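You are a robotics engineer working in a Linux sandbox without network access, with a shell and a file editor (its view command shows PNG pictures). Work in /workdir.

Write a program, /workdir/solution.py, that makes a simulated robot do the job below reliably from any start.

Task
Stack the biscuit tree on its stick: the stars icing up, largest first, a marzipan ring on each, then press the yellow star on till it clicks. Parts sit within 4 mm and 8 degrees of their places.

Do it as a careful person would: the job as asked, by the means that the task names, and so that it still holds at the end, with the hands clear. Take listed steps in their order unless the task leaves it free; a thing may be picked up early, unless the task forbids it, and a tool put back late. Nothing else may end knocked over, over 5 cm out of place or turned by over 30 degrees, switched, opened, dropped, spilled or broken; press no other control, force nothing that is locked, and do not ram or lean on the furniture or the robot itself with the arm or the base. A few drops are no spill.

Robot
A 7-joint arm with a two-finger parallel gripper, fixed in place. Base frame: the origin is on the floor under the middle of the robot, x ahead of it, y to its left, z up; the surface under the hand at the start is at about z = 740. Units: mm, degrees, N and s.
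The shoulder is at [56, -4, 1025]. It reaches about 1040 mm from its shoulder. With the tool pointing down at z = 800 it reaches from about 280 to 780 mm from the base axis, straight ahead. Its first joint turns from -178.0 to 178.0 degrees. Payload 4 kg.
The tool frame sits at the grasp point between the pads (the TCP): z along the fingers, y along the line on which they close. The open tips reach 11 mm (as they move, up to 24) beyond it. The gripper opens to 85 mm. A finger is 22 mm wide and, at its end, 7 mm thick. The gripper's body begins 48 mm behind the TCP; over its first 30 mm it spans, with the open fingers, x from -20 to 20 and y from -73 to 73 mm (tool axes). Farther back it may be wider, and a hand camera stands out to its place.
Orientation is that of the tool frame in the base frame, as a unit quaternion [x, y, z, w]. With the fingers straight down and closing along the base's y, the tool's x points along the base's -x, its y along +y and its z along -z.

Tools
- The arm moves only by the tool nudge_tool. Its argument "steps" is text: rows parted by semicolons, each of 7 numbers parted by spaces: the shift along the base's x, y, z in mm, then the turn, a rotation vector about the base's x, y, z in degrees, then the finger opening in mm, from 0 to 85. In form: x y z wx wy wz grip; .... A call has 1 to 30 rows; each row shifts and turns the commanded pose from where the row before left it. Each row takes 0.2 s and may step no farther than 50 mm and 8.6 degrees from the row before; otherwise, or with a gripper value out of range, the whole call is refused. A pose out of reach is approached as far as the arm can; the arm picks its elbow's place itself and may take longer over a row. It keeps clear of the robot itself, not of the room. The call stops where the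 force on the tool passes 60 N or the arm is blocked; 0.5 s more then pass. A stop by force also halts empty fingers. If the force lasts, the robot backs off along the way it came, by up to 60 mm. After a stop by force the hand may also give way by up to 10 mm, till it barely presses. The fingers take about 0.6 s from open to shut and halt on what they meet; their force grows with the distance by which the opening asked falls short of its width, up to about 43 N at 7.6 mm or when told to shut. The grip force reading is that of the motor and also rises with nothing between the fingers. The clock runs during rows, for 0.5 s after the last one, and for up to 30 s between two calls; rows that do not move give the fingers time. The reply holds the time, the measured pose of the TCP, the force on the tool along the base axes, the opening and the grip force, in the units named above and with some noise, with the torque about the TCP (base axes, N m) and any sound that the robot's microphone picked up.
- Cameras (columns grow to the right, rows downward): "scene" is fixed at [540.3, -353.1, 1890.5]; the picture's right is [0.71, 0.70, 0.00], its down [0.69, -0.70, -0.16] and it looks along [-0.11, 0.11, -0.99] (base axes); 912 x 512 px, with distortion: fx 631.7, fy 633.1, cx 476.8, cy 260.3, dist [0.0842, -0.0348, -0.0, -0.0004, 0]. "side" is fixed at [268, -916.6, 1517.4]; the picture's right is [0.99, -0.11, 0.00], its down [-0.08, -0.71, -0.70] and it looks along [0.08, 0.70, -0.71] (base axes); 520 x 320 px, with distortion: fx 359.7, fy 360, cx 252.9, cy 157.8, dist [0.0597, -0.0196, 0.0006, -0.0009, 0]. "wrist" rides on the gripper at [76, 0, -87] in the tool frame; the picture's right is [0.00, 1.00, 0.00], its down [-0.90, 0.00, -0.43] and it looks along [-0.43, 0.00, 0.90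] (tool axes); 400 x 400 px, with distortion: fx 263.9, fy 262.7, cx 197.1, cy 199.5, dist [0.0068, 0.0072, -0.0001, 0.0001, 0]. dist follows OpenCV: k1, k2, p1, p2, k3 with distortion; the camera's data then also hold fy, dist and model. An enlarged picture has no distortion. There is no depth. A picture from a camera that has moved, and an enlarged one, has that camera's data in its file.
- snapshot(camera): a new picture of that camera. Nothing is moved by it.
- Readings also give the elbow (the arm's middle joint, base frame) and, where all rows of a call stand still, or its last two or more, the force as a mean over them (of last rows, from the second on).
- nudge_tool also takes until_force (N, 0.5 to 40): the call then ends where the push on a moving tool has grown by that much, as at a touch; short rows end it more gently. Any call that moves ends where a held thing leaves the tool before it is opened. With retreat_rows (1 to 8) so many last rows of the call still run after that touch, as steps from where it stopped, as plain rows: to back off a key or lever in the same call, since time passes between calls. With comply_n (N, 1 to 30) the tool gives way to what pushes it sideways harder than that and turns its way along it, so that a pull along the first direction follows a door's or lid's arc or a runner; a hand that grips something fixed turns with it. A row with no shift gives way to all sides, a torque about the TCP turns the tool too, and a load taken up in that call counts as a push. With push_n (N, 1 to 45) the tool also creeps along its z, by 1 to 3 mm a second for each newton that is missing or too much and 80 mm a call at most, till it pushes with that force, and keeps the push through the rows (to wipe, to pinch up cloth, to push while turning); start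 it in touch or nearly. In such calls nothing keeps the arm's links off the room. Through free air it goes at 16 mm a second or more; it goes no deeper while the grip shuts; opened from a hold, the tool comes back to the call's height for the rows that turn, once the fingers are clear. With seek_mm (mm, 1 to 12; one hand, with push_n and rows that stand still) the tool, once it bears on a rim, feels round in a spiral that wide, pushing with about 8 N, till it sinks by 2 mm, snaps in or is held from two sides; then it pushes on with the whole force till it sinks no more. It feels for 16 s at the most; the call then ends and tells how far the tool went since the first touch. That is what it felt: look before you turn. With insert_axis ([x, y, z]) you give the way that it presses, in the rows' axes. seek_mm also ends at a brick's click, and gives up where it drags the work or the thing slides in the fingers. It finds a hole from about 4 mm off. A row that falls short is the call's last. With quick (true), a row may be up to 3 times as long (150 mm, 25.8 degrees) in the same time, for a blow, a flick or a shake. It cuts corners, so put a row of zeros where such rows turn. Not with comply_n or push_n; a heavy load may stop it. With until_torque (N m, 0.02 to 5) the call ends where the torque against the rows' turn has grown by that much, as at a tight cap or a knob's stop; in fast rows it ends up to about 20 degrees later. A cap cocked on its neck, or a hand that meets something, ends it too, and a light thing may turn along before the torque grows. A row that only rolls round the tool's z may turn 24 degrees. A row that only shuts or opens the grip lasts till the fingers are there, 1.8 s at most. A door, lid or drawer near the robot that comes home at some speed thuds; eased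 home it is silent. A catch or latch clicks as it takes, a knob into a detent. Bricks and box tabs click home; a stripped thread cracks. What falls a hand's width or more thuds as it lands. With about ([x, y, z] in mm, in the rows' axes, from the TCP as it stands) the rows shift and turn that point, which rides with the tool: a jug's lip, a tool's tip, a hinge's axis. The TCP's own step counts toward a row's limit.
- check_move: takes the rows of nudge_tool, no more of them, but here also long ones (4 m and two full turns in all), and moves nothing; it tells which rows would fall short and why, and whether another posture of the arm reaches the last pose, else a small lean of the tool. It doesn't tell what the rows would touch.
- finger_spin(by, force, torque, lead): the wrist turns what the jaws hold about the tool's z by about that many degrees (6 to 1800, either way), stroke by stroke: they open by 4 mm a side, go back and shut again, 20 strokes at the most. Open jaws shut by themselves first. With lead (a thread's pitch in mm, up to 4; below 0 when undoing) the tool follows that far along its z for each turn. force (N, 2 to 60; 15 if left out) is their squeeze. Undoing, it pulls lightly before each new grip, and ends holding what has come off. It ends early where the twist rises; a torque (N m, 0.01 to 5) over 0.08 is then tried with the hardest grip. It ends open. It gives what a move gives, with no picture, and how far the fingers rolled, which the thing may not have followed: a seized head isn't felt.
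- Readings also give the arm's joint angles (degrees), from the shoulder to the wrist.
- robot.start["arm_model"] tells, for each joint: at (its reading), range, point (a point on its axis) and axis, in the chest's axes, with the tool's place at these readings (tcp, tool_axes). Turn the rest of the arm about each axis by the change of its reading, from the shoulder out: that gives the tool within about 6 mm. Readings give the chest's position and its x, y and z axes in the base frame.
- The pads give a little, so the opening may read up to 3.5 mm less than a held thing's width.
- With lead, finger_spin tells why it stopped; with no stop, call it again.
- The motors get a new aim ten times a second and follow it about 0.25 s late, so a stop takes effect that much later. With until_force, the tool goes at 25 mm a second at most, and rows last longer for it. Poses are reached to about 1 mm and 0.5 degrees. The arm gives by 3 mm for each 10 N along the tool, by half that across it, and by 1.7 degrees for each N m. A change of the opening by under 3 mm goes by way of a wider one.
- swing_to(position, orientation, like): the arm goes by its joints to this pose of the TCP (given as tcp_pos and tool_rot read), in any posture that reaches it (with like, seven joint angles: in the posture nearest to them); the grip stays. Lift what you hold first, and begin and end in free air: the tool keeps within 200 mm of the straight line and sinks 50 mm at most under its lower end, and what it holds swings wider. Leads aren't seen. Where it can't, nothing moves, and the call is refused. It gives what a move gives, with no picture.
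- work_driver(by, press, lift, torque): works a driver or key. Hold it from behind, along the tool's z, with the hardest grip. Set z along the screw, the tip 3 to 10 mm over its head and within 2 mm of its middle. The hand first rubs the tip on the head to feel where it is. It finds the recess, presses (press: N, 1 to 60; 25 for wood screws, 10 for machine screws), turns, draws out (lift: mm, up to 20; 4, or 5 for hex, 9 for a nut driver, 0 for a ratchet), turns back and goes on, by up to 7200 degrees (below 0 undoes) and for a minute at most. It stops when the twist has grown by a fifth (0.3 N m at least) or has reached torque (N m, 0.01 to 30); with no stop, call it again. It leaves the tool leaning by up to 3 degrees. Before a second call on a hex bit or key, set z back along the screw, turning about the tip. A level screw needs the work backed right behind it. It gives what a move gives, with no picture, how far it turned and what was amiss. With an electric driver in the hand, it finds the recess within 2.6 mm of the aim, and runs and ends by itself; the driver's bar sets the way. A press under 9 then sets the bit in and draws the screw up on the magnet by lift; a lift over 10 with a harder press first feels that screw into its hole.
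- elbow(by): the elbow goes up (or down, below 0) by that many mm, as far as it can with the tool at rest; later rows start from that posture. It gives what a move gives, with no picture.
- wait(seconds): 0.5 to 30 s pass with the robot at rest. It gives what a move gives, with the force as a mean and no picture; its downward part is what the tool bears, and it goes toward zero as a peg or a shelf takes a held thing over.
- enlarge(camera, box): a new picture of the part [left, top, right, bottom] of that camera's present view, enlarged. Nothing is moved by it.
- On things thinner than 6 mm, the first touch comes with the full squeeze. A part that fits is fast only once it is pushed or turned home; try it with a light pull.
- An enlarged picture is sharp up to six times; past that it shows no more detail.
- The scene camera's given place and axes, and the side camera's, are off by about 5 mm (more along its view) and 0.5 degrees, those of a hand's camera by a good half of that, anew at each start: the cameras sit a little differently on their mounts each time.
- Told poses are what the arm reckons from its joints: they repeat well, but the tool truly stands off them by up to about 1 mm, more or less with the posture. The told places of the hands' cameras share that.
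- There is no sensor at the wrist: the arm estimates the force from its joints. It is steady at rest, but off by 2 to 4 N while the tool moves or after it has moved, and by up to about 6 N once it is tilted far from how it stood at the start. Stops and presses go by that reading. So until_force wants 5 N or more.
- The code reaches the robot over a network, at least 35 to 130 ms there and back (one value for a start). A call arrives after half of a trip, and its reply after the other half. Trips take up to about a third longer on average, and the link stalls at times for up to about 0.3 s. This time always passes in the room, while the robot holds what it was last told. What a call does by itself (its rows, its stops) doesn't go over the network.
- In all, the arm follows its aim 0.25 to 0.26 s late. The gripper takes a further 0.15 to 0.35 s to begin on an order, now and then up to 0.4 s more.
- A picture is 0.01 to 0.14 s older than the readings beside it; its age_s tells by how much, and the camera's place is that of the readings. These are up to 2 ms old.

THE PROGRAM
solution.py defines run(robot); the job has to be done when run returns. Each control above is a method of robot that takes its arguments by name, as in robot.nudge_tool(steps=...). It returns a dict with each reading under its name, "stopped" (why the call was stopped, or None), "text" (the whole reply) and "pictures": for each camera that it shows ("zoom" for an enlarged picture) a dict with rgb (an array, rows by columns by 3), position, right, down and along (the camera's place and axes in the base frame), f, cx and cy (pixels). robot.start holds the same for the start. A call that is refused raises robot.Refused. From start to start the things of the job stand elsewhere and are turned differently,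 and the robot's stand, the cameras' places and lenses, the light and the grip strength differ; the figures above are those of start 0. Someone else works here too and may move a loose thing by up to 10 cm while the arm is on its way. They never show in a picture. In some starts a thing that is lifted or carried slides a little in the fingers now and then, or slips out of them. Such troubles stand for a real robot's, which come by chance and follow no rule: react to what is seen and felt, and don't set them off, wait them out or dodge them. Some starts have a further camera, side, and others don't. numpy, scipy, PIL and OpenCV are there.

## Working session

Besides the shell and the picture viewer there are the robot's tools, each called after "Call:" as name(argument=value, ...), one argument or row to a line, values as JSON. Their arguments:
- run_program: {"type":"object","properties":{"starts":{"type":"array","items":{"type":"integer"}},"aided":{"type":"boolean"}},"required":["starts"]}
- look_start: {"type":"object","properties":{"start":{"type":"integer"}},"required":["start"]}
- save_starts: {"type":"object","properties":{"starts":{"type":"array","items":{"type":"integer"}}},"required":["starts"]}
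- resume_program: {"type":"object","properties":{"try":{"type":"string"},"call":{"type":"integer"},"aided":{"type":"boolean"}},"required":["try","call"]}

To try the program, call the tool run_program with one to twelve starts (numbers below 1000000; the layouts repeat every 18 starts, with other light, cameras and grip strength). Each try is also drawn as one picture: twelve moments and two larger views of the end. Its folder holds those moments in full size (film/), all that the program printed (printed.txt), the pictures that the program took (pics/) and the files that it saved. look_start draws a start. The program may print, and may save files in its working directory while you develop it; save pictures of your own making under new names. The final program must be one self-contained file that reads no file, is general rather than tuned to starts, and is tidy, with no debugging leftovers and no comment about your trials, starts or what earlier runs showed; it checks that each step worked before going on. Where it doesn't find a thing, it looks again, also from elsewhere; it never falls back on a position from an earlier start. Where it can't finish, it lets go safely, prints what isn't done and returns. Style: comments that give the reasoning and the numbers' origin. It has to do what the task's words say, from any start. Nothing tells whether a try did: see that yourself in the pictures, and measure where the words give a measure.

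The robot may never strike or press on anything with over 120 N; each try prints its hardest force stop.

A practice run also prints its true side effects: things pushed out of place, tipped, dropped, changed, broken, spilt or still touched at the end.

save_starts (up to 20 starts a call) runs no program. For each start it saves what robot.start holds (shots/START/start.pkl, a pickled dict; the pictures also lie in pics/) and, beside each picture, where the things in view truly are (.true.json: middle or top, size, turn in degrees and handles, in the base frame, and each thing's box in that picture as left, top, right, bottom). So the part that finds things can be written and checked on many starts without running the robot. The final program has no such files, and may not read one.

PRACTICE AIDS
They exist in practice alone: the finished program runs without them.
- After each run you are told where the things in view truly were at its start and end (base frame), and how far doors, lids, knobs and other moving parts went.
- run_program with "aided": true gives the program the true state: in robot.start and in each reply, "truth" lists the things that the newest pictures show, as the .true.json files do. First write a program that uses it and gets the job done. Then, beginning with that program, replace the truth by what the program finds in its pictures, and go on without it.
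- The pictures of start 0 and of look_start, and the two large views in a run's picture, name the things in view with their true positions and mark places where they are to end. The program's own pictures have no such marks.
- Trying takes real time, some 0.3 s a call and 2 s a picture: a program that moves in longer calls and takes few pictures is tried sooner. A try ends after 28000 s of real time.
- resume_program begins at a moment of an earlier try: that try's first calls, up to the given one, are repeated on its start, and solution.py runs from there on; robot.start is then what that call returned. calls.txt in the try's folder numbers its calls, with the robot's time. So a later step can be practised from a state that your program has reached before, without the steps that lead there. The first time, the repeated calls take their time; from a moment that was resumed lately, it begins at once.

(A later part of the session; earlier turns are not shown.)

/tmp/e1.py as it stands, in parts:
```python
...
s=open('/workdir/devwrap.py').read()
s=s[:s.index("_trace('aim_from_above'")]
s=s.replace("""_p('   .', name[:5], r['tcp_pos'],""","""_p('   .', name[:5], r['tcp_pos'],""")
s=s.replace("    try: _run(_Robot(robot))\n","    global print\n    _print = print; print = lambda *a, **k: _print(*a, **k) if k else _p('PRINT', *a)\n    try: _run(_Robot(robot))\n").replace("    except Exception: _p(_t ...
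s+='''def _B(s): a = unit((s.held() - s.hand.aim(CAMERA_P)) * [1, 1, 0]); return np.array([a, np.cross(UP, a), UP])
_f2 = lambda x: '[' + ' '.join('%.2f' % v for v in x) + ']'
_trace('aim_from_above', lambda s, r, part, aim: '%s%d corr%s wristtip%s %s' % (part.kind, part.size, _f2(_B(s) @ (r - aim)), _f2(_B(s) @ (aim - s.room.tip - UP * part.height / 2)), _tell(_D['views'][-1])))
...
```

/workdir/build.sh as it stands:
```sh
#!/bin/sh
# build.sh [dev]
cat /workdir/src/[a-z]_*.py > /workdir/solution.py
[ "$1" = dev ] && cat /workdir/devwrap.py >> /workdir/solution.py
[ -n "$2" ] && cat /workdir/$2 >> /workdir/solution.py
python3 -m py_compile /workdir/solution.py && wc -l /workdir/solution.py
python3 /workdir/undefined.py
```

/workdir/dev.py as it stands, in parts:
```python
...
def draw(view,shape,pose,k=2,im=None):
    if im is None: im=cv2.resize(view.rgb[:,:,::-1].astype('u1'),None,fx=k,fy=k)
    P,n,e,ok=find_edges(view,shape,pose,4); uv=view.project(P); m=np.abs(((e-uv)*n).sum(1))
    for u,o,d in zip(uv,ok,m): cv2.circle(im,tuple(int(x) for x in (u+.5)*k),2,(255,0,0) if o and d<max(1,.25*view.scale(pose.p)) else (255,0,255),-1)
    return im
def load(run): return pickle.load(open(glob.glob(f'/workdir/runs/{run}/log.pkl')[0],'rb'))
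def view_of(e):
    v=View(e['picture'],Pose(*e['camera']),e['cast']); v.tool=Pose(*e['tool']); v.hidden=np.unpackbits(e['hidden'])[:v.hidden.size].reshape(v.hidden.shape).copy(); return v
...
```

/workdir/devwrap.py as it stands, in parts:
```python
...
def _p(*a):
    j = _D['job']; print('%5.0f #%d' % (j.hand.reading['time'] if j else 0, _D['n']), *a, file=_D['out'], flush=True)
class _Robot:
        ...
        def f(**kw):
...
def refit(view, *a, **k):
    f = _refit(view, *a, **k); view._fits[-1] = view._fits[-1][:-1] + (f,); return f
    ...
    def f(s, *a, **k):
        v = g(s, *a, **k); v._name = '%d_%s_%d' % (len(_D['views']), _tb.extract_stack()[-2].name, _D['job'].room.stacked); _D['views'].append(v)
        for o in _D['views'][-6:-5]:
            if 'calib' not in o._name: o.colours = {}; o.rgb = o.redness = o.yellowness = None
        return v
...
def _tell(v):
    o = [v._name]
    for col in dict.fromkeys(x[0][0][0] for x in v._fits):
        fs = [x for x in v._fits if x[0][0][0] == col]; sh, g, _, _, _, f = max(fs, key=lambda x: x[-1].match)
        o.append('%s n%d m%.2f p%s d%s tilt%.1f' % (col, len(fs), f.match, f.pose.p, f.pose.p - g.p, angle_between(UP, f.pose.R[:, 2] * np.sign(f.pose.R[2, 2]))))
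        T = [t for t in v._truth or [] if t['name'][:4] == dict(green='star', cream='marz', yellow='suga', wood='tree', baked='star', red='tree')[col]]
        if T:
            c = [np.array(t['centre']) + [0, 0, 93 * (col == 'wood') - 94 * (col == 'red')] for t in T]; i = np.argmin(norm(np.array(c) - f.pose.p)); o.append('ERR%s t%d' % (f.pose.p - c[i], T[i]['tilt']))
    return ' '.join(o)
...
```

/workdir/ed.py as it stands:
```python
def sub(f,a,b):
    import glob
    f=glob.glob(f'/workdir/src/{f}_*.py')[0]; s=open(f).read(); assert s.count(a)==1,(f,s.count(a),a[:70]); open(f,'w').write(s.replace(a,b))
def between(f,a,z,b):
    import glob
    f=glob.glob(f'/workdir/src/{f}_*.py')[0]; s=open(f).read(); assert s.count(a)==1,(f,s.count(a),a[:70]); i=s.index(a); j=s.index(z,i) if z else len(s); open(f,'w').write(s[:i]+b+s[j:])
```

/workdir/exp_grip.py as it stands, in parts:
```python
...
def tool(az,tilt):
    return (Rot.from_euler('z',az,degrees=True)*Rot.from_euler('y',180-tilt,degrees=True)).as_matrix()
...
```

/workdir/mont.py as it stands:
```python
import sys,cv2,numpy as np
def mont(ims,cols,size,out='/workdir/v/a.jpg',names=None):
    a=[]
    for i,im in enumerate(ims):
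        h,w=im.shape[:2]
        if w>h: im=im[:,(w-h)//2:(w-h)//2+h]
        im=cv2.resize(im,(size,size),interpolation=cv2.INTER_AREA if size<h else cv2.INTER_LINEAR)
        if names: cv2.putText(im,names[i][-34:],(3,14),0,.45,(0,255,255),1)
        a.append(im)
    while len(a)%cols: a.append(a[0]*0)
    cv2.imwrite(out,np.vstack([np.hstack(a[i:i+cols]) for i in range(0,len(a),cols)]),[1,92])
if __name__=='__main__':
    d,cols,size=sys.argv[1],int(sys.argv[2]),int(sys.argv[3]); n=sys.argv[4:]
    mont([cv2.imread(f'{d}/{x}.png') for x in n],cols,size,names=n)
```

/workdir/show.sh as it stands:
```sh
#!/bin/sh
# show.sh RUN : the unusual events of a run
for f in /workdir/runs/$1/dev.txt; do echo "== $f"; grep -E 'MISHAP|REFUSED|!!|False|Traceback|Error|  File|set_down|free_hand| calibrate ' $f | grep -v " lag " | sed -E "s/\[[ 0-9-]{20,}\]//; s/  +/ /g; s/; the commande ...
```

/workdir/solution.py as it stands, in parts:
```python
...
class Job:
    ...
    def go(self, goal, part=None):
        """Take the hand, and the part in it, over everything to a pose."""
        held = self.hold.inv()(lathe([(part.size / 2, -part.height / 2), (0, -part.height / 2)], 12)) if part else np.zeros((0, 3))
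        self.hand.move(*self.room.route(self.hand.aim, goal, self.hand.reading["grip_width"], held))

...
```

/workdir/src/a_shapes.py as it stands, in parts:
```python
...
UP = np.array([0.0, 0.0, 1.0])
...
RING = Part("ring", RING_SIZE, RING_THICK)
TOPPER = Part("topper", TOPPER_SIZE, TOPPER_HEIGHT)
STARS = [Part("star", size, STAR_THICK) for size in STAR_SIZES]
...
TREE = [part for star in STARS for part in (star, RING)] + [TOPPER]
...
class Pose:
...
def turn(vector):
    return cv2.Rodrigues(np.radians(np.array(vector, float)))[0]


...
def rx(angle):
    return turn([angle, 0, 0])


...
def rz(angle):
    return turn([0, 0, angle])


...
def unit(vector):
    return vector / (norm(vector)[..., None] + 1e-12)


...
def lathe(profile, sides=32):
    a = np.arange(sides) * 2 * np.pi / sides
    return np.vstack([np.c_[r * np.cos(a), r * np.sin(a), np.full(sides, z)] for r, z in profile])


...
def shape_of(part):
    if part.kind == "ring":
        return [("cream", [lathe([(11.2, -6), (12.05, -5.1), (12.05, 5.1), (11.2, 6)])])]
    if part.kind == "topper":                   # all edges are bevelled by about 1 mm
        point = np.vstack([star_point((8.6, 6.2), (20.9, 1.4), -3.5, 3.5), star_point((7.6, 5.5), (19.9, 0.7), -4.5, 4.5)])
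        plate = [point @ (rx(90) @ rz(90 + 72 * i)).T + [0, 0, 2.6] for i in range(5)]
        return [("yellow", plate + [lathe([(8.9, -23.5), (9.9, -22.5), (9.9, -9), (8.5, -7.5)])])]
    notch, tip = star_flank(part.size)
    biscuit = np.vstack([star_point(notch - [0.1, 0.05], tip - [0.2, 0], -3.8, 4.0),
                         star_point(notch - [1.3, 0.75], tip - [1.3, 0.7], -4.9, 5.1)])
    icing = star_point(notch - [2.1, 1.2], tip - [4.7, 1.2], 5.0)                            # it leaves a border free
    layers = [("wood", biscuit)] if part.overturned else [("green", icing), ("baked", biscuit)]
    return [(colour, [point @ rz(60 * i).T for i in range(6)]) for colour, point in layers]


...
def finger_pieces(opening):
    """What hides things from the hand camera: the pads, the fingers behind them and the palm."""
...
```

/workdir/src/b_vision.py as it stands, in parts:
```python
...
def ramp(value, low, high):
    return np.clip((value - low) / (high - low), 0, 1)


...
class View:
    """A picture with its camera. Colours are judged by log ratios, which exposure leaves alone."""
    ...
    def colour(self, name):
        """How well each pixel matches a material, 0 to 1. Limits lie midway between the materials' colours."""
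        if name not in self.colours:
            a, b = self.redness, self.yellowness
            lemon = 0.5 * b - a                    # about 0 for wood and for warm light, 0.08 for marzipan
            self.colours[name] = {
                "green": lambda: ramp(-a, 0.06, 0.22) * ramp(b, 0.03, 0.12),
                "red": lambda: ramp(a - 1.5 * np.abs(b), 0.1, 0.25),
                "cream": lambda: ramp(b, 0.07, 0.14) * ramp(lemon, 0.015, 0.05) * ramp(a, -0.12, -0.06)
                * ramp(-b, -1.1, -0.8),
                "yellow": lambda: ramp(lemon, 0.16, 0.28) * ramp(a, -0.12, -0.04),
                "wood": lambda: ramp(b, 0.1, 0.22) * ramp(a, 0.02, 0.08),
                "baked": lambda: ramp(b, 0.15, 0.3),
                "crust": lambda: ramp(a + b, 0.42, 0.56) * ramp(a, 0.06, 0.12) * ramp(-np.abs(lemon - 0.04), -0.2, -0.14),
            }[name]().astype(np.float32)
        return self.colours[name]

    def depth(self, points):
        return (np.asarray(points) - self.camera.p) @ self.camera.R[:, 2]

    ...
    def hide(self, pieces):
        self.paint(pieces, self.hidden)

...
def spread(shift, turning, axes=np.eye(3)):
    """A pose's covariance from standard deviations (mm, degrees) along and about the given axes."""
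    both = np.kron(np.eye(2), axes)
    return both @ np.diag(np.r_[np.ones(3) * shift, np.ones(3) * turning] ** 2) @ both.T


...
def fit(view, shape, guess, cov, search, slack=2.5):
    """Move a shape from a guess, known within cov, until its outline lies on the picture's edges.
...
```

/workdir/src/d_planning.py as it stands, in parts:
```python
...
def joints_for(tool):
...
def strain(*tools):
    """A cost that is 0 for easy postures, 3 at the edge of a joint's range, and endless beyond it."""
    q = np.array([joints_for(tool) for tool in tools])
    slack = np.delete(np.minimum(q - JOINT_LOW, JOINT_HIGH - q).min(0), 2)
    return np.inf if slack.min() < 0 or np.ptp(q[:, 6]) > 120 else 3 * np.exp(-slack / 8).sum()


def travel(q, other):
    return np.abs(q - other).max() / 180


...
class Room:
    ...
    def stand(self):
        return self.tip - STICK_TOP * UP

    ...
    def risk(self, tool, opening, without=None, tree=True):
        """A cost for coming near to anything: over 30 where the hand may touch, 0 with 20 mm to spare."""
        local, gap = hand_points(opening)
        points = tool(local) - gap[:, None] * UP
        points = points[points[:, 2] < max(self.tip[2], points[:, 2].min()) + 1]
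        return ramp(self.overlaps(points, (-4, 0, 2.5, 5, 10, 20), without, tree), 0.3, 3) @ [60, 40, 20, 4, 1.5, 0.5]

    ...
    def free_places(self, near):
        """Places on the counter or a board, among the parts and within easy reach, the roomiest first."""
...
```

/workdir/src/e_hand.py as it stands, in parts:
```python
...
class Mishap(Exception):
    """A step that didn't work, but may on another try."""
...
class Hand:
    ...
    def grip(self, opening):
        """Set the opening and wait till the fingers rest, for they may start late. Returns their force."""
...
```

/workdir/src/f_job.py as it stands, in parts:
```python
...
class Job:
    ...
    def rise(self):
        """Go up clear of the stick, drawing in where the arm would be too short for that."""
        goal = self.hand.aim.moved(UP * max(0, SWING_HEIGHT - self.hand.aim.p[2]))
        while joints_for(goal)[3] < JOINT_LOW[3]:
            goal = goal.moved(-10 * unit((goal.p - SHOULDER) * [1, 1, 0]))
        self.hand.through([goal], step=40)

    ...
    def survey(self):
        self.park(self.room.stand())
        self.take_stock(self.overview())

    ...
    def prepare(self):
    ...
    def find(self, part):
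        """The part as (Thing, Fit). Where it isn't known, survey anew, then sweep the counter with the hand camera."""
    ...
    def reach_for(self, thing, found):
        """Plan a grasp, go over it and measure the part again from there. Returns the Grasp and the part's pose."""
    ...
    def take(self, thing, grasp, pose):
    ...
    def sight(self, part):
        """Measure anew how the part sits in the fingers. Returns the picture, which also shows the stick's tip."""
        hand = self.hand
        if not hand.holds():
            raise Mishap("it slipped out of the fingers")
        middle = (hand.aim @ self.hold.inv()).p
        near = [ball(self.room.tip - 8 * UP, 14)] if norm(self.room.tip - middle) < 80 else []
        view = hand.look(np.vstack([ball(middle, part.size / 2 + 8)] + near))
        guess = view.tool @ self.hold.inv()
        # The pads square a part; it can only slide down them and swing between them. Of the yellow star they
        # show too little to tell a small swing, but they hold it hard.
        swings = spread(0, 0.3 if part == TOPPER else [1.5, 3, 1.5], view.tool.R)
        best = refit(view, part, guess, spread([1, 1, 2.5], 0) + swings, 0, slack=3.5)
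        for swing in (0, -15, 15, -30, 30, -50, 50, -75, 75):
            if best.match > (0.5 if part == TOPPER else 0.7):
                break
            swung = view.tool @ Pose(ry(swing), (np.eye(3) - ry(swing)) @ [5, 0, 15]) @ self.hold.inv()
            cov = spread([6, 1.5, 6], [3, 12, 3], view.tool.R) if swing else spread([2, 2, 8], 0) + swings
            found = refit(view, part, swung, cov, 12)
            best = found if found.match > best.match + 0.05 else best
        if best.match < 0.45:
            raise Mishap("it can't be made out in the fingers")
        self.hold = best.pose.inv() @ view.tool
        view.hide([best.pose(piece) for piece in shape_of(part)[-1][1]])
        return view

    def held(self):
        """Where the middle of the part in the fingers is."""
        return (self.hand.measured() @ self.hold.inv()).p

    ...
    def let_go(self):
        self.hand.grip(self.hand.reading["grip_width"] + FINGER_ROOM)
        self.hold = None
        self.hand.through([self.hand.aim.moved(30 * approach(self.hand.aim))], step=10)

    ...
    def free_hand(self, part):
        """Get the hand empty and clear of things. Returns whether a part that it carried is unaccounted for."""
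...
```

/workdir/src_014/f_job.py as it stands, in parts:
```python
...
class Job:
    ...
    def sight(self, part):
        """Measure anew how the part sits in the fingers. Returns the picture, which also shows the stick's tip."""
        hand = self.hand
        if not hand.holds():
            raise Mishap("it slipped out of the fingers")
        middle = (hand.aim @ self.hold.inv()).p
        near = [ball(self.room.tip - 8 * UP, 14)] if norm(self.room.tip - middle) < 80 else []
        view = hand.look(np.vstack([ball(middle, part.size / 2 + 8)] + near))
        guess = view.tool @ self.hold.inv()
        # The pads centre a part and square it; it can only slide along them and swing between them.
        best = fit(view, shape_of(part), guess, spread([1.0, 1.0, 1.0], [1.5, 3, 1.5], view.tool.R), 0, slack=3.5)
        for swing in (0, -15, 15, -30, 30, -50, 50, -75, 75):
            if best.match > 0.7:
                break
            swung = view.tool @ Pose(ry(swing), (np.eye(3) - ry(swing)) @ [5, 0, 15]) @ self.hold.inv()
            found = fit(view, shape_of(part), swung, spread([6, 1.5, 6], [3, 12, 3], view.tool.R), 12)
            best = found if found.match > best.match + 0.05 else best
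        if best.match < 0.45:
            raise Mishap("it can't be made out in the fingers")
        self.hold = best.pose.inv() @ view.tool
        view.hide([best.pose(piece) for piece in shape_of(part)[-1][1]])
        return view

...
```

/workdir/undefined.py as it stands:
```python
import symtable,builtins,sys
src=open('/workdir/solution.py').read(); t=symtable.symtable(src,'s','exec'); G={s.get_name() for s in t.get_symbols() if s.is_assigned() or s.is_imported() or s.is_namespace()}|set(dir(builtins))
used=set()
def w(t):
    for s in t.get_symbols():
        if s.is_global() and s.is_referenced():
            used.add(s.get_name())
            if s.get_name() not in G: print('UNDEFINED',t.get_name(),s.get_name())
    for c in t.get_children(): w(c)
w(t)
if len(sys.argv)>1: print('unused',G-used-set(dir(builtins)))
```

View /workdir/v/a.jpg

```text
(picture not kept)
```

```bash
cd /workdir && cat > t21.py <<'E'
from dev import *
ims=[]
for run,idx in (('020_start9',[128]),('016_start8',None),('016_start1',None),('016_start6',None)):
    L=load(run); k=0
    for i,e in enumerate(L):
        fs=[f for f in e['fits'] if f[0][0][0]=='yellow']
        if fs and (i in idx if idx else 'reach_for' in e['name'] or 'seated' in e['name']) and k<2:
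            k+=1; v=view_of(e); f=max(fs,key=lambda x:x[-1]); r=fit(v,shape_of(TOPPER),Pose(*f[5]),spread(10,5),0,4); r=fit(v,shape_of(TOPPER),r.pose,spread(10,5),0,2)
            t=[t for t in e['truth'] if t['name'][:2]=='su']; ray=unit(r.pose.p-v.camera.p)
            print(run,e['name'],'%.2f'%r.match,t and (r.pose.p-t[0]['centre'])@ray,t and t[0]['size'],v.depth(r.pose.p)); ims.append(draw(v,shape_of(TOPPER),r.pose))
mont(ims[:6],3,480)
E
python3 t21.py
```

```text
020_start9 128_reach_for_5 0.45 8.845143195117545 [41.0, 20.0, 47.0] 180.04939941388977
016_start8 175_reach_for_14 0.84 -4.175930717894854 [41.0, 20.0, 47.0] 140.00550239527854
016_start8 183_reach_for_14 0.63 11.122971807549845 [41.0, 20.0, 47.0] 171.5969738668488
016_start1 177_reach_for_14 0.91 0.04373835207809001 [41.0, 20.0, 47.0] 168.58457648623656
016_start1 183_sees_seated_14 0.75 -0.19863393748698824 [41.0, 20.0, 47.0] 155.747185823217
016_start6 203_reach_for_14 0.85 -0.9604095360245548 [41.0, 20.0, 47.0] 171.46375606547272
016_start6 206_reach_for_14 0.85 -0.08416703351048914 [41.0, 20.0, 47.0] 172.27719954225626
```

View /workdir/v/a.jpg

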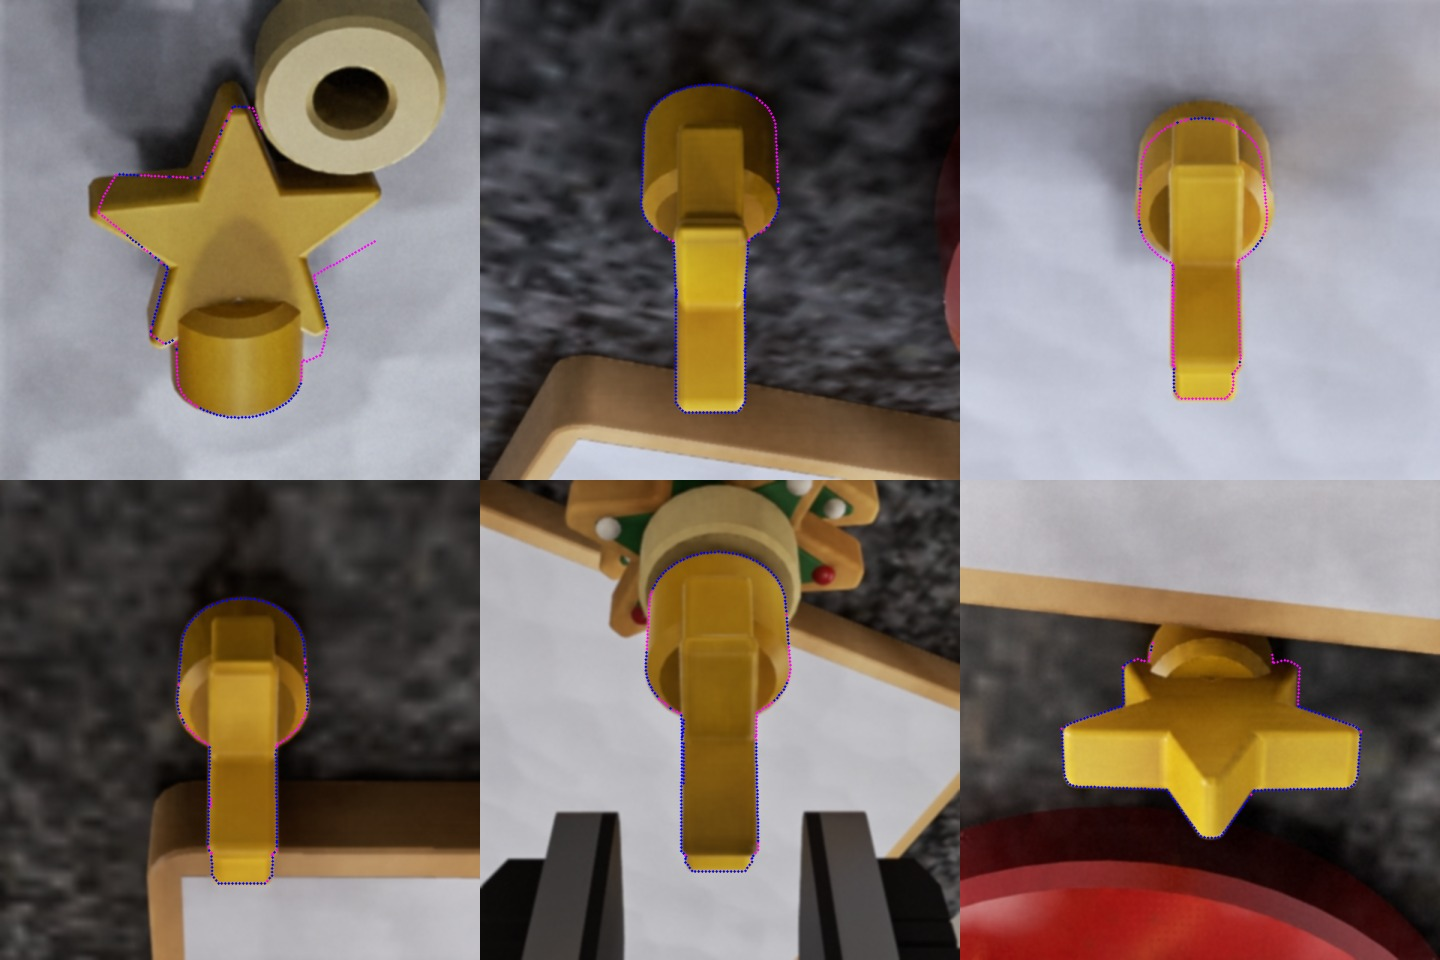

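```bash
cd /workdir && cat > t22.py <<'E'
from dev import *
import pickle,os
if not os.path.exists('/tmp/top.pkl'):
    D=[]
    for run in ('020_start9','016_start8','016_start1','016_start6','014_start3','011_start2','011_start12'):
        for e in load(run):
            if any(f[0][0][0]=='yellow' for f in e['fits']) and 'aim_from' not in e['name']: D.append((run,e))
    pickle.dump(D,open('/tmp/top.pkl','wb'))
D=pickle.load(open('/tmp/top.pkl','rb'))
old=View.colour
for nm,fn in dict(old=None,g1=lambda a,b:ramp(.5*b-a,.08,.16)*ramp(a,-.12,-.04),g2=lambda a,b:ramp(.5*b-a,.04,.12)*ramp(b,.25,.45)*ramp(a,-.12,-.04),
                  g3=lambda a,b:ramp(.5*b-a,.0,.25)*ramp(b,.2,.35)*ramp(a,-.12,-.04)).items():
    View.colour=(lambda s,n: fn(s.redness,s.yellowness).astype(np.float32) if n=='yellow' else old(s,n)) if fn else old
    R={}
    for run,e in D:
        v=view_of(e); f=max([f for f in e['fits'] if f[0][0][0]=='yellow'],key=lambda x:x[-1]); t=[t for t in e['truth'] if t['name'][:2]=='su']
        if not t: continue
        g=Pose(f[5][0],t[0]['centre']) 
        r=fit(v,shape_of(TOPPER),g,spread(3,4),0,3)
        R.setdefault(run[:3]+run[9:]+e['name'].split('_')[1][:3],[]).append(r.match)
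    print(nm,' '.join('%s %.2f'%(k,np.mean(x)) if nm=='old' else '%.2f'%np.mean(x) for k,x in R.items()))
E
python3 t22.py
```

```text
old 0209ins 0.62 0209rea 0.45 0168ins 0.82 0168rea 0.76 0168sig 0.03 0168see 0.70 0161ins 0.99 0161rea 0.93 0161sig 0.00 0161see 0.75 0166ins 0.92 0166rea 0.85 0143ins 0.99 0143rea 0.98 0143sig 0.00 0143see 0.91 0112ins 0.90 0112rea 0.79 0112sig 0.00 0112see 0.60 01112ins 0.94 01112rea 0.91 01112sig 0.00 01112see 0.90
g1 0.78 0.60 0.97 0.87 0.20 0.81 0.99 0.96 0.00 0.82 0.99 0.89 1.00 1.00 0.00 0.92 0.98 0.95 0.00 0.71 0.99 0.99 0.39 0.93
g2 0.79 0.65 0.97 0.92 0.23 0.84 0.99 0.96 0.00 0.83 0.97 0.91 1.00 1.00 0.00 0.89 0.99 0.97 0.00 0.78 0.99 1.00 0.95 0.96
g3 0.78 0.70 0.97 0.93 0.24 0.78 0.99 0.94 0.00 0.85 0.99 0.91 1.00 1.00 0.00 0.95 0.98 0.96 0.00 0.75 0.99 0.99 0.95 0.95
```

```bash
cd /workdir && python3 - <<'E'
from ed import *
sub('b','''                "wood": lambda''','''                "pale yellow": lambda: ramp(lemon, 0.04, 0.12) * ramp(b, 0.25, 0.45) * ramp(a, -0.12, -0.04),
                "wood": lambda''')
sub('a','''        return [("yellow", plate + [lathe([(8.9, -23.5), (9.9, -22.5), (9.9, -9), (8.5, -7.5)])])]''',
'''        socket = lathe([(8.9, -23.5), (9.9, -22.5), (9.9, -9), (8.5, -7.5)])
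        return [("pale yellow", plate + [socket])]                       # its edges pale where they blur into paper''')
E
sed -i "s/dict(green='star', cream='marz', yellow='suga', wood='tree', baked='star', red='tree')\[col\]/dict(green='star', cream='marz', wood='tree', baked='star', red='tree').get(col, 'suga')/" devwrap.py
cat > t23.py <<'E'
from dev import *
for run,e in pickle.load(open('/tmp/top.pkl','rb')):
    if 'sight' in e['name']:
        v=view_of(e); f=[f for f in e['fits'] if f[0][0][0]=='yellow'][0]; v.hidden[:]=0; v.hide([v.tool(p) for p in finger_pieces(9)])
        g=Pose(*f[1]); r=refit(v,TOPPER,g,spread([1,1,2.5],0)+spread(0,.3),0,3.5); print(run,e['name'],'%.2f %.2f'%(f[-1],r.match),r.pose.p-g.p)
E
python3 t23.py
cat > x6.py <<'E'

def _grab(j, part):
    for _ in range(6):
        thing, found = j.find(part)
        try:
            plan = j.reach_for(thing, found)
            if plan: j.take(thing, *plan); return thing
        except Mishap as e: j.free_hand(part)
def _drop(j, part, p, tilt=0):
    _grab(j, part); h = j.hand
    R = turn(unit(np.cross(j.hold.R[:, 2], -UP)) * tilt); hold = Pose(R) @ j.hold
    ways = []
    for yaw in range(0, 360, 15):
        t = Pose(rz(yaw), p) @ hold; ways.append((strain(t) + j.room.risk(t, 60) + travel(joints_for(h.aim), joints_for(t)), yaw))
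    t = Pose(rz(min(ways)[1]), p) @ hold
    j.go(t, part); j.let_go()
def _run(R):
    j = Job(R); j.prepare(); j.prepare = lambda: None; room = j.room
    _p('STRENGTH False', j.hand.strength)
    keep = list(TREE)
    _grab(j, TOPPER); h = j.hand; p = room.free_places(j.held())[0] + 45 * UP
    hold = Pose(rx(45)) @ j.hold
    t = min((Pose(rz(y), p) @ hold for y in range(0, 360, 15)), key=lambda t: strain(t) + room.risk(t, 40))
    j.go(t, TOPPER); h.grip(70); j.let_go(); j.survey()
    TREE[:] = [STARS[0], RING, STARS[6], RING, TOPPER]
    def add(part):
        for _ in range(8):
            if j.add(part): room.stacked += 1; return
        raise Mishap('failed')
    add(STARS[0])
    out = unit(room.tip * [1, 1, 0])
    _drop(j, RING, room.stand() - out * 24 + 45 * UP)
    others = [t for t in room.things if t.part == RING]
    for t in others: t.failures = 3
    room.missing = RING; j.survey(); add(RING)
    _drop(j, STARS[6], room.stand() - out * 52 + 60 * UP, 30)
    room.missing = STARS[6]; j.survey(); add(STARS[6])
    for t in others: t.failures = 0
    add(RING); add(TOPPER); j.rise()
E
./build.sh dev x6.py
```

```text
016_start8 177_sight_14 0.90 0.96 [ 0.1  -0.12  0.76]
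016_start8 178_sight_14 0.91 0.98 [ 0.03 -0.18  0.43]
016_start8 180_sight_14 0.89 0.99 [-0.09 -0.17  0.46]
016_start8 185_sight_14 0.73 0.98 [ 0.81  0.15 -0.22]
016_start8 186_sight_14 0.75 0.94 [ 0.04 -0.27  0.89]
016_start8 188_sight_14 0.64 0.92 [-0.37  0.07  0.49]
016_start1 179_sight_14 0.59 0.98 [ 0.84 -0.22  0.52]
016_start1 180_sight_14 0.64 0.98 [-0.   -0.04  0.16]
016_start1 182_sight_14 0.64 0.97 [ 0.06 -0.13  0.21]
014_start3 268_sight_14 0.89 0.97 [0.53 0.1  0.96]
014_start3 271_sight_14 0.91 0.97 [-0.02 -0.06  0.13]
014_start3 272_sight_14 0.90 0.97 [-0.03 -0.09  0.13]
011_start2 164_sight_14 0.72 0.98 [-0.13  0.28 -0.28]
011_start2 165_sight_14 0.75 0.97 [ 0.01 -0.25  0.33]
011_start12 131_sight_14 0.65 0.96 [-0.11 -0.29  0.16]
011_start12 132_sight_14 0.67 0.95 [0.23 0.31 0.99]
1823 /workdir/solution.py
```

Call:
run_program(
  starts=[0,13],
  aided=true,
)

```text
start 0: the program crashed; ended at 2 s after 1 calls; force stops 0; side effects: none; picture: runs/023_start0/film.png
truly, at the start (base frame, mm): tree stand middle [581.0, -171.0, 834.0], turned -133.0 degrees; star biscuit middle [693.0, 188.0, 759.0], turned 152.0 degrees; marzipan ring middle [579.0, 142.0, 746.0], turned -81.0 degrees; star biscuit middle [238.0, -354.0, 755.0], turned 146.0 degrees; marzipan ring middle [563.0, -264.0, 746.0], turned -74.0 degrees; star biscuit middle [595.0, -459.0, 745.0], turned 164.0 degrees; marzipan ring middle [861.0, 36.0, 746.0], turned 78.0 degrees; star biscuit middle [685.0, -55.0, 763.0], turned 11.0 degrees; marzipan ring middle [341.0, -267.0, 764.0], turned -77.0 degrees; star biscuit middle [462.0, -515.0, 745.0], turned -29.0 degrees; marzipan ring middle [474.0, -102.0, 746.0], turned -86.0 degrees; star biscuit middle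 [858.0, -54.0, 761.0], turned -135.0 degrees; marzipan ring middle [373.0, -211.0, 764.0], turned -168.0 degrees; star biscuit middle [757.0, -199.0, 745.0], turned -79.0 degrees; marzipan ring middle [323.0, -125.0, 746.0], turned -148.0 degrees; sugar star middle [650.0, -266.0, 763.0], turned 59.0 degrees
truly, at the end (base frame, mm): tree stand middle [581.0, -171.0, 834.0], turned -133.0 degrees; star biscuit middle [693.0, 188.0, 759.0], turned 152.0 degrees; marzipan ring middle [579.0, 142.0, 746.0], turned -81.0 degrees; star biscuit middle [238.0, -354.0, 755.0], turned 146.0 degrees; marzipan ring middle [563.0, -264.0, 746.0], turned -74.0 degrees; star biscuit middle [595.0, -459.0, 745.0], turned 164.0 degrees; marzipan ring middle [861.0, 36.0, 746.0], turned 78.0 degrees; star biscuit middle [685.0, -55.0, 763.0], turned 11.0 degrees; marzipan ring middle [341.0, -267.0, 764.0], turned -77.0 degrees; star biscuit middle [462.0, -515.0, 745.0], turned -29.0 degrees; marzipan ring middle [474.0, -102.0, 746.0], turned -86.0 degrees; star biscuit middle [858.0, -54.0, 761.0], turned -135.0 degrees; marzipan ring middle [373.0, -211.0, 764.0], turned -168.0 degrees; star biscuit middle [757.0, -199.0, 745.0], turned -79.0 degrees; marzipan ring middle [323.0, -125.0, 746.0], turned -148.0 degrees; sugar star middle [650.0, -266.0, 763.0], turned 59.0 degrees
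le "solution.py", line 1133, in __init__
    self.robot, self.hand, self.room = robot, Hand(robot), Room()
                                              ~~~~^^^^^^^
  File "solution.py", line 1046, in __init__
    self.strength = self.grip(0)             # it differs from gripper to gripper
                    ~~~~~~~~~^^^
  File "solution.py", line 1088, in grip
    self.follow([self.aim])
    ~~~~~~~~~~~^^^^^^^^^^^^
  File "solution.py", line 1782, in _follow
    if r and _D['job'].hold is not None: _p('      lag', _f2(s.aim.p - s.measured().p), _tb.extract_stack()[-4].name, _tb.extract_stack()[-3].name)
             ^^^^^^^^^^^^^^
AttributeError: 'NoneType' object has no attribute 'hold'

Traceback (most recent call last):
  File "solution.py", line 1767, in run
    _print('stacked', _D['job'].room.stacked, 'real %.0f cpu %.0f' % (_time.time() - t0, _time.process_time() - c0))
                      ^^^^^^^^^^^^^^
AttributeError: 'NoneType' object has no attribute 'room'

start 13: the program crashed; ended at 1 s after 1 calls; force stops 0; side effects: none; picture: runs/023_start13/film.png
truly, at the start (base frame, mm): tree stand middle [441.0, 270.0, 834.0], turned -46.0 degrees; star biscuit middle [351.0, 495.0, 763.0], turned 39.0 degrees; marzipan ring middle [73.0, 415.0, 746.0], turned 40.0 degrees; star biscuit middle [605.0, 35.0, 763.0], turned -42.0 degrees; marzipan ring middle [420.0, 575.0, 746.0], turned -121.0 degrees; star biscuit middle [617.0, 230.0, 763.0], turned -28.0 degrees; marzipan ring middle [389.0, 653.0, 746.0], turned -35.0 degrees; star biscuit middle [170.0, 549.0, 756.0], turned -81.0 degrees; marzipan ring middle [502.0, 2.0, 764.0], turned 163.0 degrees; star biscuit middle [708.0, 151.0, 763.0], turned -151.0 degrees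; marzipan ring middle [646.0, -81.0, 746.0], turned 46.0 degrees; star biscuit middle [330.0, 341.0, 758.0], turned 54.0 degrees; marzipan ring middle [687.0, -26.0, 746.0], turned -76.0 degrees; star biscuit middle [323.0, 165.0, 745.0], turned -178.0 degrees; marzipan ring middle [762.0, 88.0, 746.0], turned 120.0 degrees; sugar star middle [516.0, 416.0, 763.0], turned -126.0 degrees
truly, at the end (base frame, mm): tree stand middle [441.0, 270.0, 834.0], turned -46.0 degrees; star biscuit middle [351.0, 495.0, 763.0], turned 39.0 degrees; marzipan ring middle [73.0, 415.0, 746.0], turned 40.0 degrees; star biscuit middle [605.0, 35.0, 763.0], turned -42.0 degrees; marzipan ring middle [420.0, 575.0, 746.0], turned -121.0 degrees; star biscuit middle [617.0, 230.0, 763.0], turned -28.0 degrees; marzipan ring middle [389.0, 653.0, 746.0], turned -35.0 degrees; star biscuit middle [170.0, 549.0, 756.0], turned -81.0 degrees; marzipan ring middle [502.0, 2.0, 764.0], turned 163.0 degrees; star biscuit middle [708.0, 151.0, 763.0], turned -151.0 degrees; marzipan ring middle [646.0, -81.0, 746.0], turned 46.0 degrees; star biscuit middle [330.0, 341.0, 758.0], turned 54.0 degrees; marzipan ring middle [687.0, -26.0, 746.0], turned -76.0 degrees; star biscuit middle [323.0, 165.0, 745.0], turned -178.0 degrees; marzipan ring middle [762.0, 88.0, 746.0], turned 120.0 degrees; sugar star middle [516.0, 416.0, 763.0], turned -126.0 degrees
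le "solution.py", line 1133, in __init__
    self.robot, self.hand, self.room = robot, Hand(robot), Room()
                                              ~~~~^^^^^^^
  File "solution.py", line 1046, in __init__
    self.strength = self.grip(0)             # it differs from gripper to gripper
                    ~~~~~~~~~^^^
  File "solution.py", line 1088, in grip
    self.follow([self.aim])
    ~~~~~~~~~~~^^^^^^^^^^^^
  File "solution.py", line 1782, in _follow
    if r and _D['job'].hold is not None: _p('      lag', _f2(s.aim.p - s.measured().p), _tb.extract_stack()[-4].name, _tb.extract_stack()[-3].name)
             ^^^^^^^^^^^^^^
AttributeError: 'NoneType' object has no attribute 'hold'

Traceback (most recent call last):
  File "solution.py", line 1767, in run
    _print('stacked', _D['job'].room.stacked, 'real %.0f cpu %.0f' % (_time.time() - t0, _time.process_time() - c0))
                      ^^^^^^^^^^^^^^
AttributeError: 'NoneType' object has no attribute 'room'
```

```bash
cd /workdir && ./show.sh '023_*' 200
```

```text
== /workdir/runs/023_start0/dev.txt
 0 #1 Traceback (most recent call last):
 File "solution.py", line 1762, in run
 File "solution.py", line 1802, in _run
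 File "solution.py", line 1755, in _jinit
 File "solution.py", line 1133, in __init__
 File "solution.py", line 1046, in __init__
 File "solution.py", line 1088, in grip
 File "solution.py", line 1782, in _follow
AttributeError: 'NoneType' object has no attribute 'hold'
== /workdir/runs/023_start13/dev.txt
 0 #1 Traceback (most recent call last):
 File "solution.py", line 1762, in run
 File "solution.py", line 1802, in _run
 File "solution.py", line 1755, in _jinit
 File "solution.py", line 1133, in __init__
 File "solution.py", line 1046, in __init__
 File "solution.py", line 1088, in grip
 File "solution.py", line 1782, in _follow
AttributeError: 'NoneType' object has no attribute 'hold'
```

```bash
cd /workdir && sed -i "s/if r and _D\['job'\].hold is not None/if r and _D['job'] and _D['job'].hold is not None/" devwrap.py && python3 - <<'E'
from ed import *
sub('f','best.match > (0.5 if part == TOPPER else 0.7)','best.match > 0.7')
E
./build.sh dev x6.py
```

```text
1823 /workdir/solution.py
```

Call:
run_program(
  starts=[0,13],
  aided=true,
)

```text
start 0: the program ran to its end; ended at 629 s after 369 calls; force stops 0; side effects: none; picture: runs/024_start0/film.png
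truly, at the start (base frame, mm): tree stand middle [581.0, -171.0, 834.0], turned -133.0 degrees; star biscuit middle [693.0, 188.0, 759.0], turned 152.0 degrees; marzipan ring middle [579.0, 142.0, 746.0], turned -81.0 degrees; star biscuit middle [238.0, -354.0, 755.0], turned 146.0 degrees; marzipan ring middle [563.0, -264.0, 746.0], turned -74.0 degrees; star biscuit middle [595.0, -459.0, 745.0], turned 164.0 degrees; marzipan ring middle [861.0, 36.0, 746.0], turned 78.0 degrees; star biscuit middle [685.0, -55.0, 763.0], turned 11.0 degrees; marzipan ring middle [341.0, -267.0, 764.0], turned -77.0 degrees; star biscuit middle [462.0, -515.0, 745.0], turned -29.0 degrees; marzipan ring middle [474.0, -102.0, 746.0], turned -86.0 degrees; star biscuit middle [858.0, -54.0, 761.0], turned -135.0 degrees; marzipan ring middle [373.0, -211.0, 764.0], turned -168.0 degrees; star biscuit middle [757.0, -199.0, 745.0], turned -79.0 degrees; marzipan ring middle [323.0, -125.0, 746.0], turned -148.0 degrees; sugar star middle [650.0, -266.0, 763.0], turned 59.0 degrees
truly, at the end (base frame, mm): tree stand middle [583.0, -170.0, 834.0], turned -133.0 degrees; star biscuit middle [583.0, -170.0, 765.0], turned 149.0 degrees; marzipan ring middle [579.0, 142.0, 746.0], turned -81.0 degrees; star biscuit middle [238.0, -354.0, 755.0], turned 146.0 degrees; marzipan ring middle [583.0, -170.0, 776.0], turned 116.0 degrees; star biscuit middle [595.0, -459.0, 745.0], turned 164.0 degrees; marzipan ring middle [861.0, 36.0, 746.0], turned 78.0 degrees; star biscuit middle [685.0, -55.0, 763.0], turned 11.0 degrees; marzipan ring middle [341.0, -267.0, 764.0], turned -77.0 degrees; star biscuit middle [462.0, -515.0, 745.0], turned -29.0 degrees; marzipan ring middle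 [583.0, -170.0, 798.0], turned 78.0 degrees; star biscuit middle [858.0, -54.0, 761.0], turned -135.0 degrees; marzipan ring middle [373.0, -211.0, 764.0], turned -168.0 degrees; star biscuit middle [583.0, -170.0, 787.0], turned -104.0 degrees; marzipan ring middle [323.0, -125.0, 746.0], turned -148.0 degrees; sugar star middle [413.0, -421.0, 766.0], turned 174.0 degrees
Traceback (most recent call last):
  File "solution.py", line 1762, in run
    try: _run(_Robot(robot))
         ~~~~^^^^^^^^^^^^^^^
  File "solution.py", line 1823, in _run
    add(RING); add(TOPPER); j.rise()
               ~~~^^^^^^^^
  File "solution.py", line 1813, in add
    raise Mishap('failed')
<run_path>.Mishap: failed

stacked 4 real 504 cpu 67

start 13: the program ran to its end; ended at 173 s after 117 calls; force stops 1, the hardest at 60 N; side effects: tree ring2 is still touched; picture: runs/024_start13/film.png
truly, at the start (base frame, mm): tree stand middle [441.0, 270.0, 834.0], turned -46.0 degrees; star biscuit middle [351.0, 495.0, 763.0], turned 39.0 degrees; marzipan ring middle [73.0, 415.0, 746.0], turned 40.0 degrees; star biscuit middle [605.0, 35.0, 763.0], turned -42.0 degrees; marzipan ring middle [420.0, 575.0, 746.0], turned -121.0 degrees; star biscuit middle [617.0, 230.0, 763.0], turned -28.0 degrees; marzipan ring middle [389.0, 653.0, 746.0], turned -35.0 degrees; star biscuit middle [170.0, 549.0, 756.0], turned -81.0 degrees; marzipan ring middle [502.0, 2.0, 764.0], turned 163.0 degrees; star biscuit middle [708.0, 151.0, 763.0], turned -151.0 degrees; marzipan ring middle [646.0, -81.0, 746.0], turned 46.0 degrees; star biscuit middle [330.0, 341.0, 758.0], turned 54.0 degrees; marzipan ring middle [687.0, -26.0, 746.0], turned -76.0 degrees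; star biscuit middle [323.0, 165.0, 745.0], turned -178.0 degrees; marzipan ring middle [762.0, 88.0, 746.0], turned 120.0 degrees; sugar star middle [516.0, 416.0, 763.0], turned -126.0 degrees
truly, at the end (base frame, mm): tree stand middle [444.0, 274.0, 834.0], turned -46.0 degrees; star biscuit middle [444.0, 275.0, 765.0], turned 31.0 degrees; marzipan ring middle [73.0, 415.0, 746.0], turned 40.0 degrees; star biscuit middle [605.0, 35.0, 763.0], turned -42.0 degrees; marzipan ring middle [420.0, 575.0, 746.0], turned -121.0 degrees; star biscuit middle [617.0, 230.0, 763.0], turned -28.0 degrees; marzipan ring middle [427.0, 257.0, 912.0], turned -72.0 degrees; star biscuit middle [169.0, 549.0, 756.0], turned -81.0 degrees; marzipan ring middle [502.0, 2.0, 764.0], turned 163.0 degrees; star biscuit middle [708.0, 151.0, 763.0], turned -151.0 degrees; marzipan ring middle [646.0, -81.0, 746.0], turned 46.0 degrees; star biscuit middle [330.0, 341.0, 758.0], turned 54.0 degrees; marzipan ring middle [687.0, -26.0, 746.0], turned -76.0 degrees; star biscuit middle [323.0, 165.0, 745.0], turned -178.0 degrees; marzipan ring middle [762.0, 88.0, 746.0], turned 120.0 degrees; sugar star middle [470.0, 404.0, 763.0], turned -121.0 degrees
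P)
    ~~~~~^^^^^^^^^^^^^^^^^^^^^^^^^^^^^^^^^^^^^^^^^^^^
  File "solution.py", line 1800, in _drop
    j.go(t, part); j.let_go()
    ~~~~^^^^^^^^^
  File "solution.py", line 1161, in go
    self.hand.move(*self.room.route(self.hand.aim, goal, self.hand.reading["grip_width"], held))
    ~~~~~~~~~~~~~~^^^^^^^^^^^^^^^^^^^^^^^^^^^^^^^^^^^^^^^^^^^^^^^^^^^^^^^^^^^^^^^^^^^^^^^^^^^^^^
  File "solution.py", line 1076, in move
    raise Mishap(f"a move was cut short ({self.reading['stopped'] or 'out of reach'})")
<run_path>.Mishap: a move was cut short (stopped in row 30: the force on the tool passed its limit at 60 N (the readings are from after the stop); the commanded pose is now the measured one)

stacked 1 real 123 cpu 12
```

```bash
cd /workdir && ./show.sh '024_*' 200
```

```text
== /workdir/runs/024_start0/dev.txt
 48 #28 calibrate [-2.8 2.1 2.7] [0.2, 0.09, -0.01] tip [ 581.5 -171.7 928. ]
 55 #33 STRENGTH False 34.6
 205 #128 add False
 287 #181 MISHAP take the fingers didn't close on it properly | 58_reach_for_2 green n2 m0.80 p[ 757.7 -199.8 744.9] d[ 0.5 -0.4 -0. ] tilt0.2 ERR[ 0.7 -0.8 -0.1] t0
 290 #184 free_hand False
 364 #223 MISHAP take the fingers didn't close on it properly | 65_reach_for_2 green n2 m0.80 p[ 489.2 -159.3 745. ] d[0.1 0.5 0.1] tilt0.3 ERR[ 0.2 -0.3 0. ] t0
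 367 #226 free_hand False
 367 #226 add False
 468 #292 MISHAP reach_for the hand has no room to take it | 85_inspect_4 pale yellow n45 m0.73 p[ 412. -421.2 767. ] d[-0.1 3.4 0.7] tilt81.4 ERR[-1. -0.2 1. ] t99
 473 #295 free_hand False
 473 #295 add False
 474 #298 MISHAP reach_for the hand has no room to take it | 87_inspect_4 pale yellow n45 m0.73 p[ 412.2 -421.2 765.5] d[ 0.2 0. -0.7] tilt81.4 ERR[-0.8 -0.2 -0.5] t99
 480 #301 free_hand False
 480 #301 add False
 490 #304 MISHAP reach_for the hand has no room to take it | 89_inspect_4 pale yellow n45 m0.71 p[ 413.5 -420.9 765.7] d[ 1.3 0.3 -0.6] tilt81.3 ERR[ 0.5 0.1 -0.3] t99
 495 #307 free_hand False
 495 #307 add False
 497 #310 MISHAP reach_for the hand has no room to take it | 91_inspect_4 pale yellow n45 m0.69 p[ 413.2 -420.9 765.4] d[-0.3 -0.1 -0.9] tilt81.8 ERR[ 0.2 0.1 -0.6] t99
 502 #313 free_hand False
 502 #313 add False
 526 #324 MISHAP reach_for the hand has no room to take it | 98_inspect_4 pale yellow n45 m0.70 p[ 412.1 -421.3 765.5] d[-1.2 -0.3 -0.8] tilt81.3 ERR[-0.9 -0.3 -0.5] t99
 532 #327 free_hand False
 532 #327 add False
 547 #334 MISHAP reach_for the hand has no room to take it | 102_inspect_4 pale yellow n45 m0.71 p[ 412.3 -421.2 766. ] d[ 0.2 0.1 -0.2] tilt81.2 ERR[-0.7 -0.2 0. ] t99
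 553 #337 free_hand False
 553 #337 add False
 586 #352 MISHAP reach_for the hand has no room to take it | 111_inspect_4 pale yellow n45 m0.72 p[ 413.5 -420.7 765.8] d[ 1.2 0.5 -0.4] tilt81.0 ERR[ 0.5 0.3 -0.2] t99
 592 #355 free_hand False
 592 #355 add False
 624 #366 MISHAP reach_for the hand has no room to take it | 117_inspect_4 pale yellow n45 m0.72 p[ 413.3 -420.8 765.8] d[-0.2 -0.1 -0.5] tilt81.8 ERR[ 0.3 0.2 -0.2] t99
 629 #369 free_hand False
 629 #369 add False
 629 #369 Traceback (most recent call last):
 File "solution.py", line 1762, in run
 File "solution.py", line 1823, in _run
 File "solution.py", line 1813, in add
== /workdir/runs/024_start13/dev.txt
 50 #28 calibrate [ 0.2 -3.6 -1.9] [-0.18, -0.23, 0.04] tip [441. 270.3 927.8]
 57 #33 STRENGTH False 29.15
 166 #117 . nudge [424.3, 250.6, 933.9] F [-3.4, -0.7, -1.2] g 22.8 1.7 !! stops so far: 1, the hardest at 60 N stopped in row 30: the force on the tool passed its limit at 60 N (the readings are from
 173 #117 Traceback (most recent call last):
 File "solution.py", line 1762, in run
 File "solution.py", line 1816, in _run
 File "solution.py", line 1800, in _drop
 File "solution.py", line 1161, in go
 File "solution.py", line 1076, in move
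```

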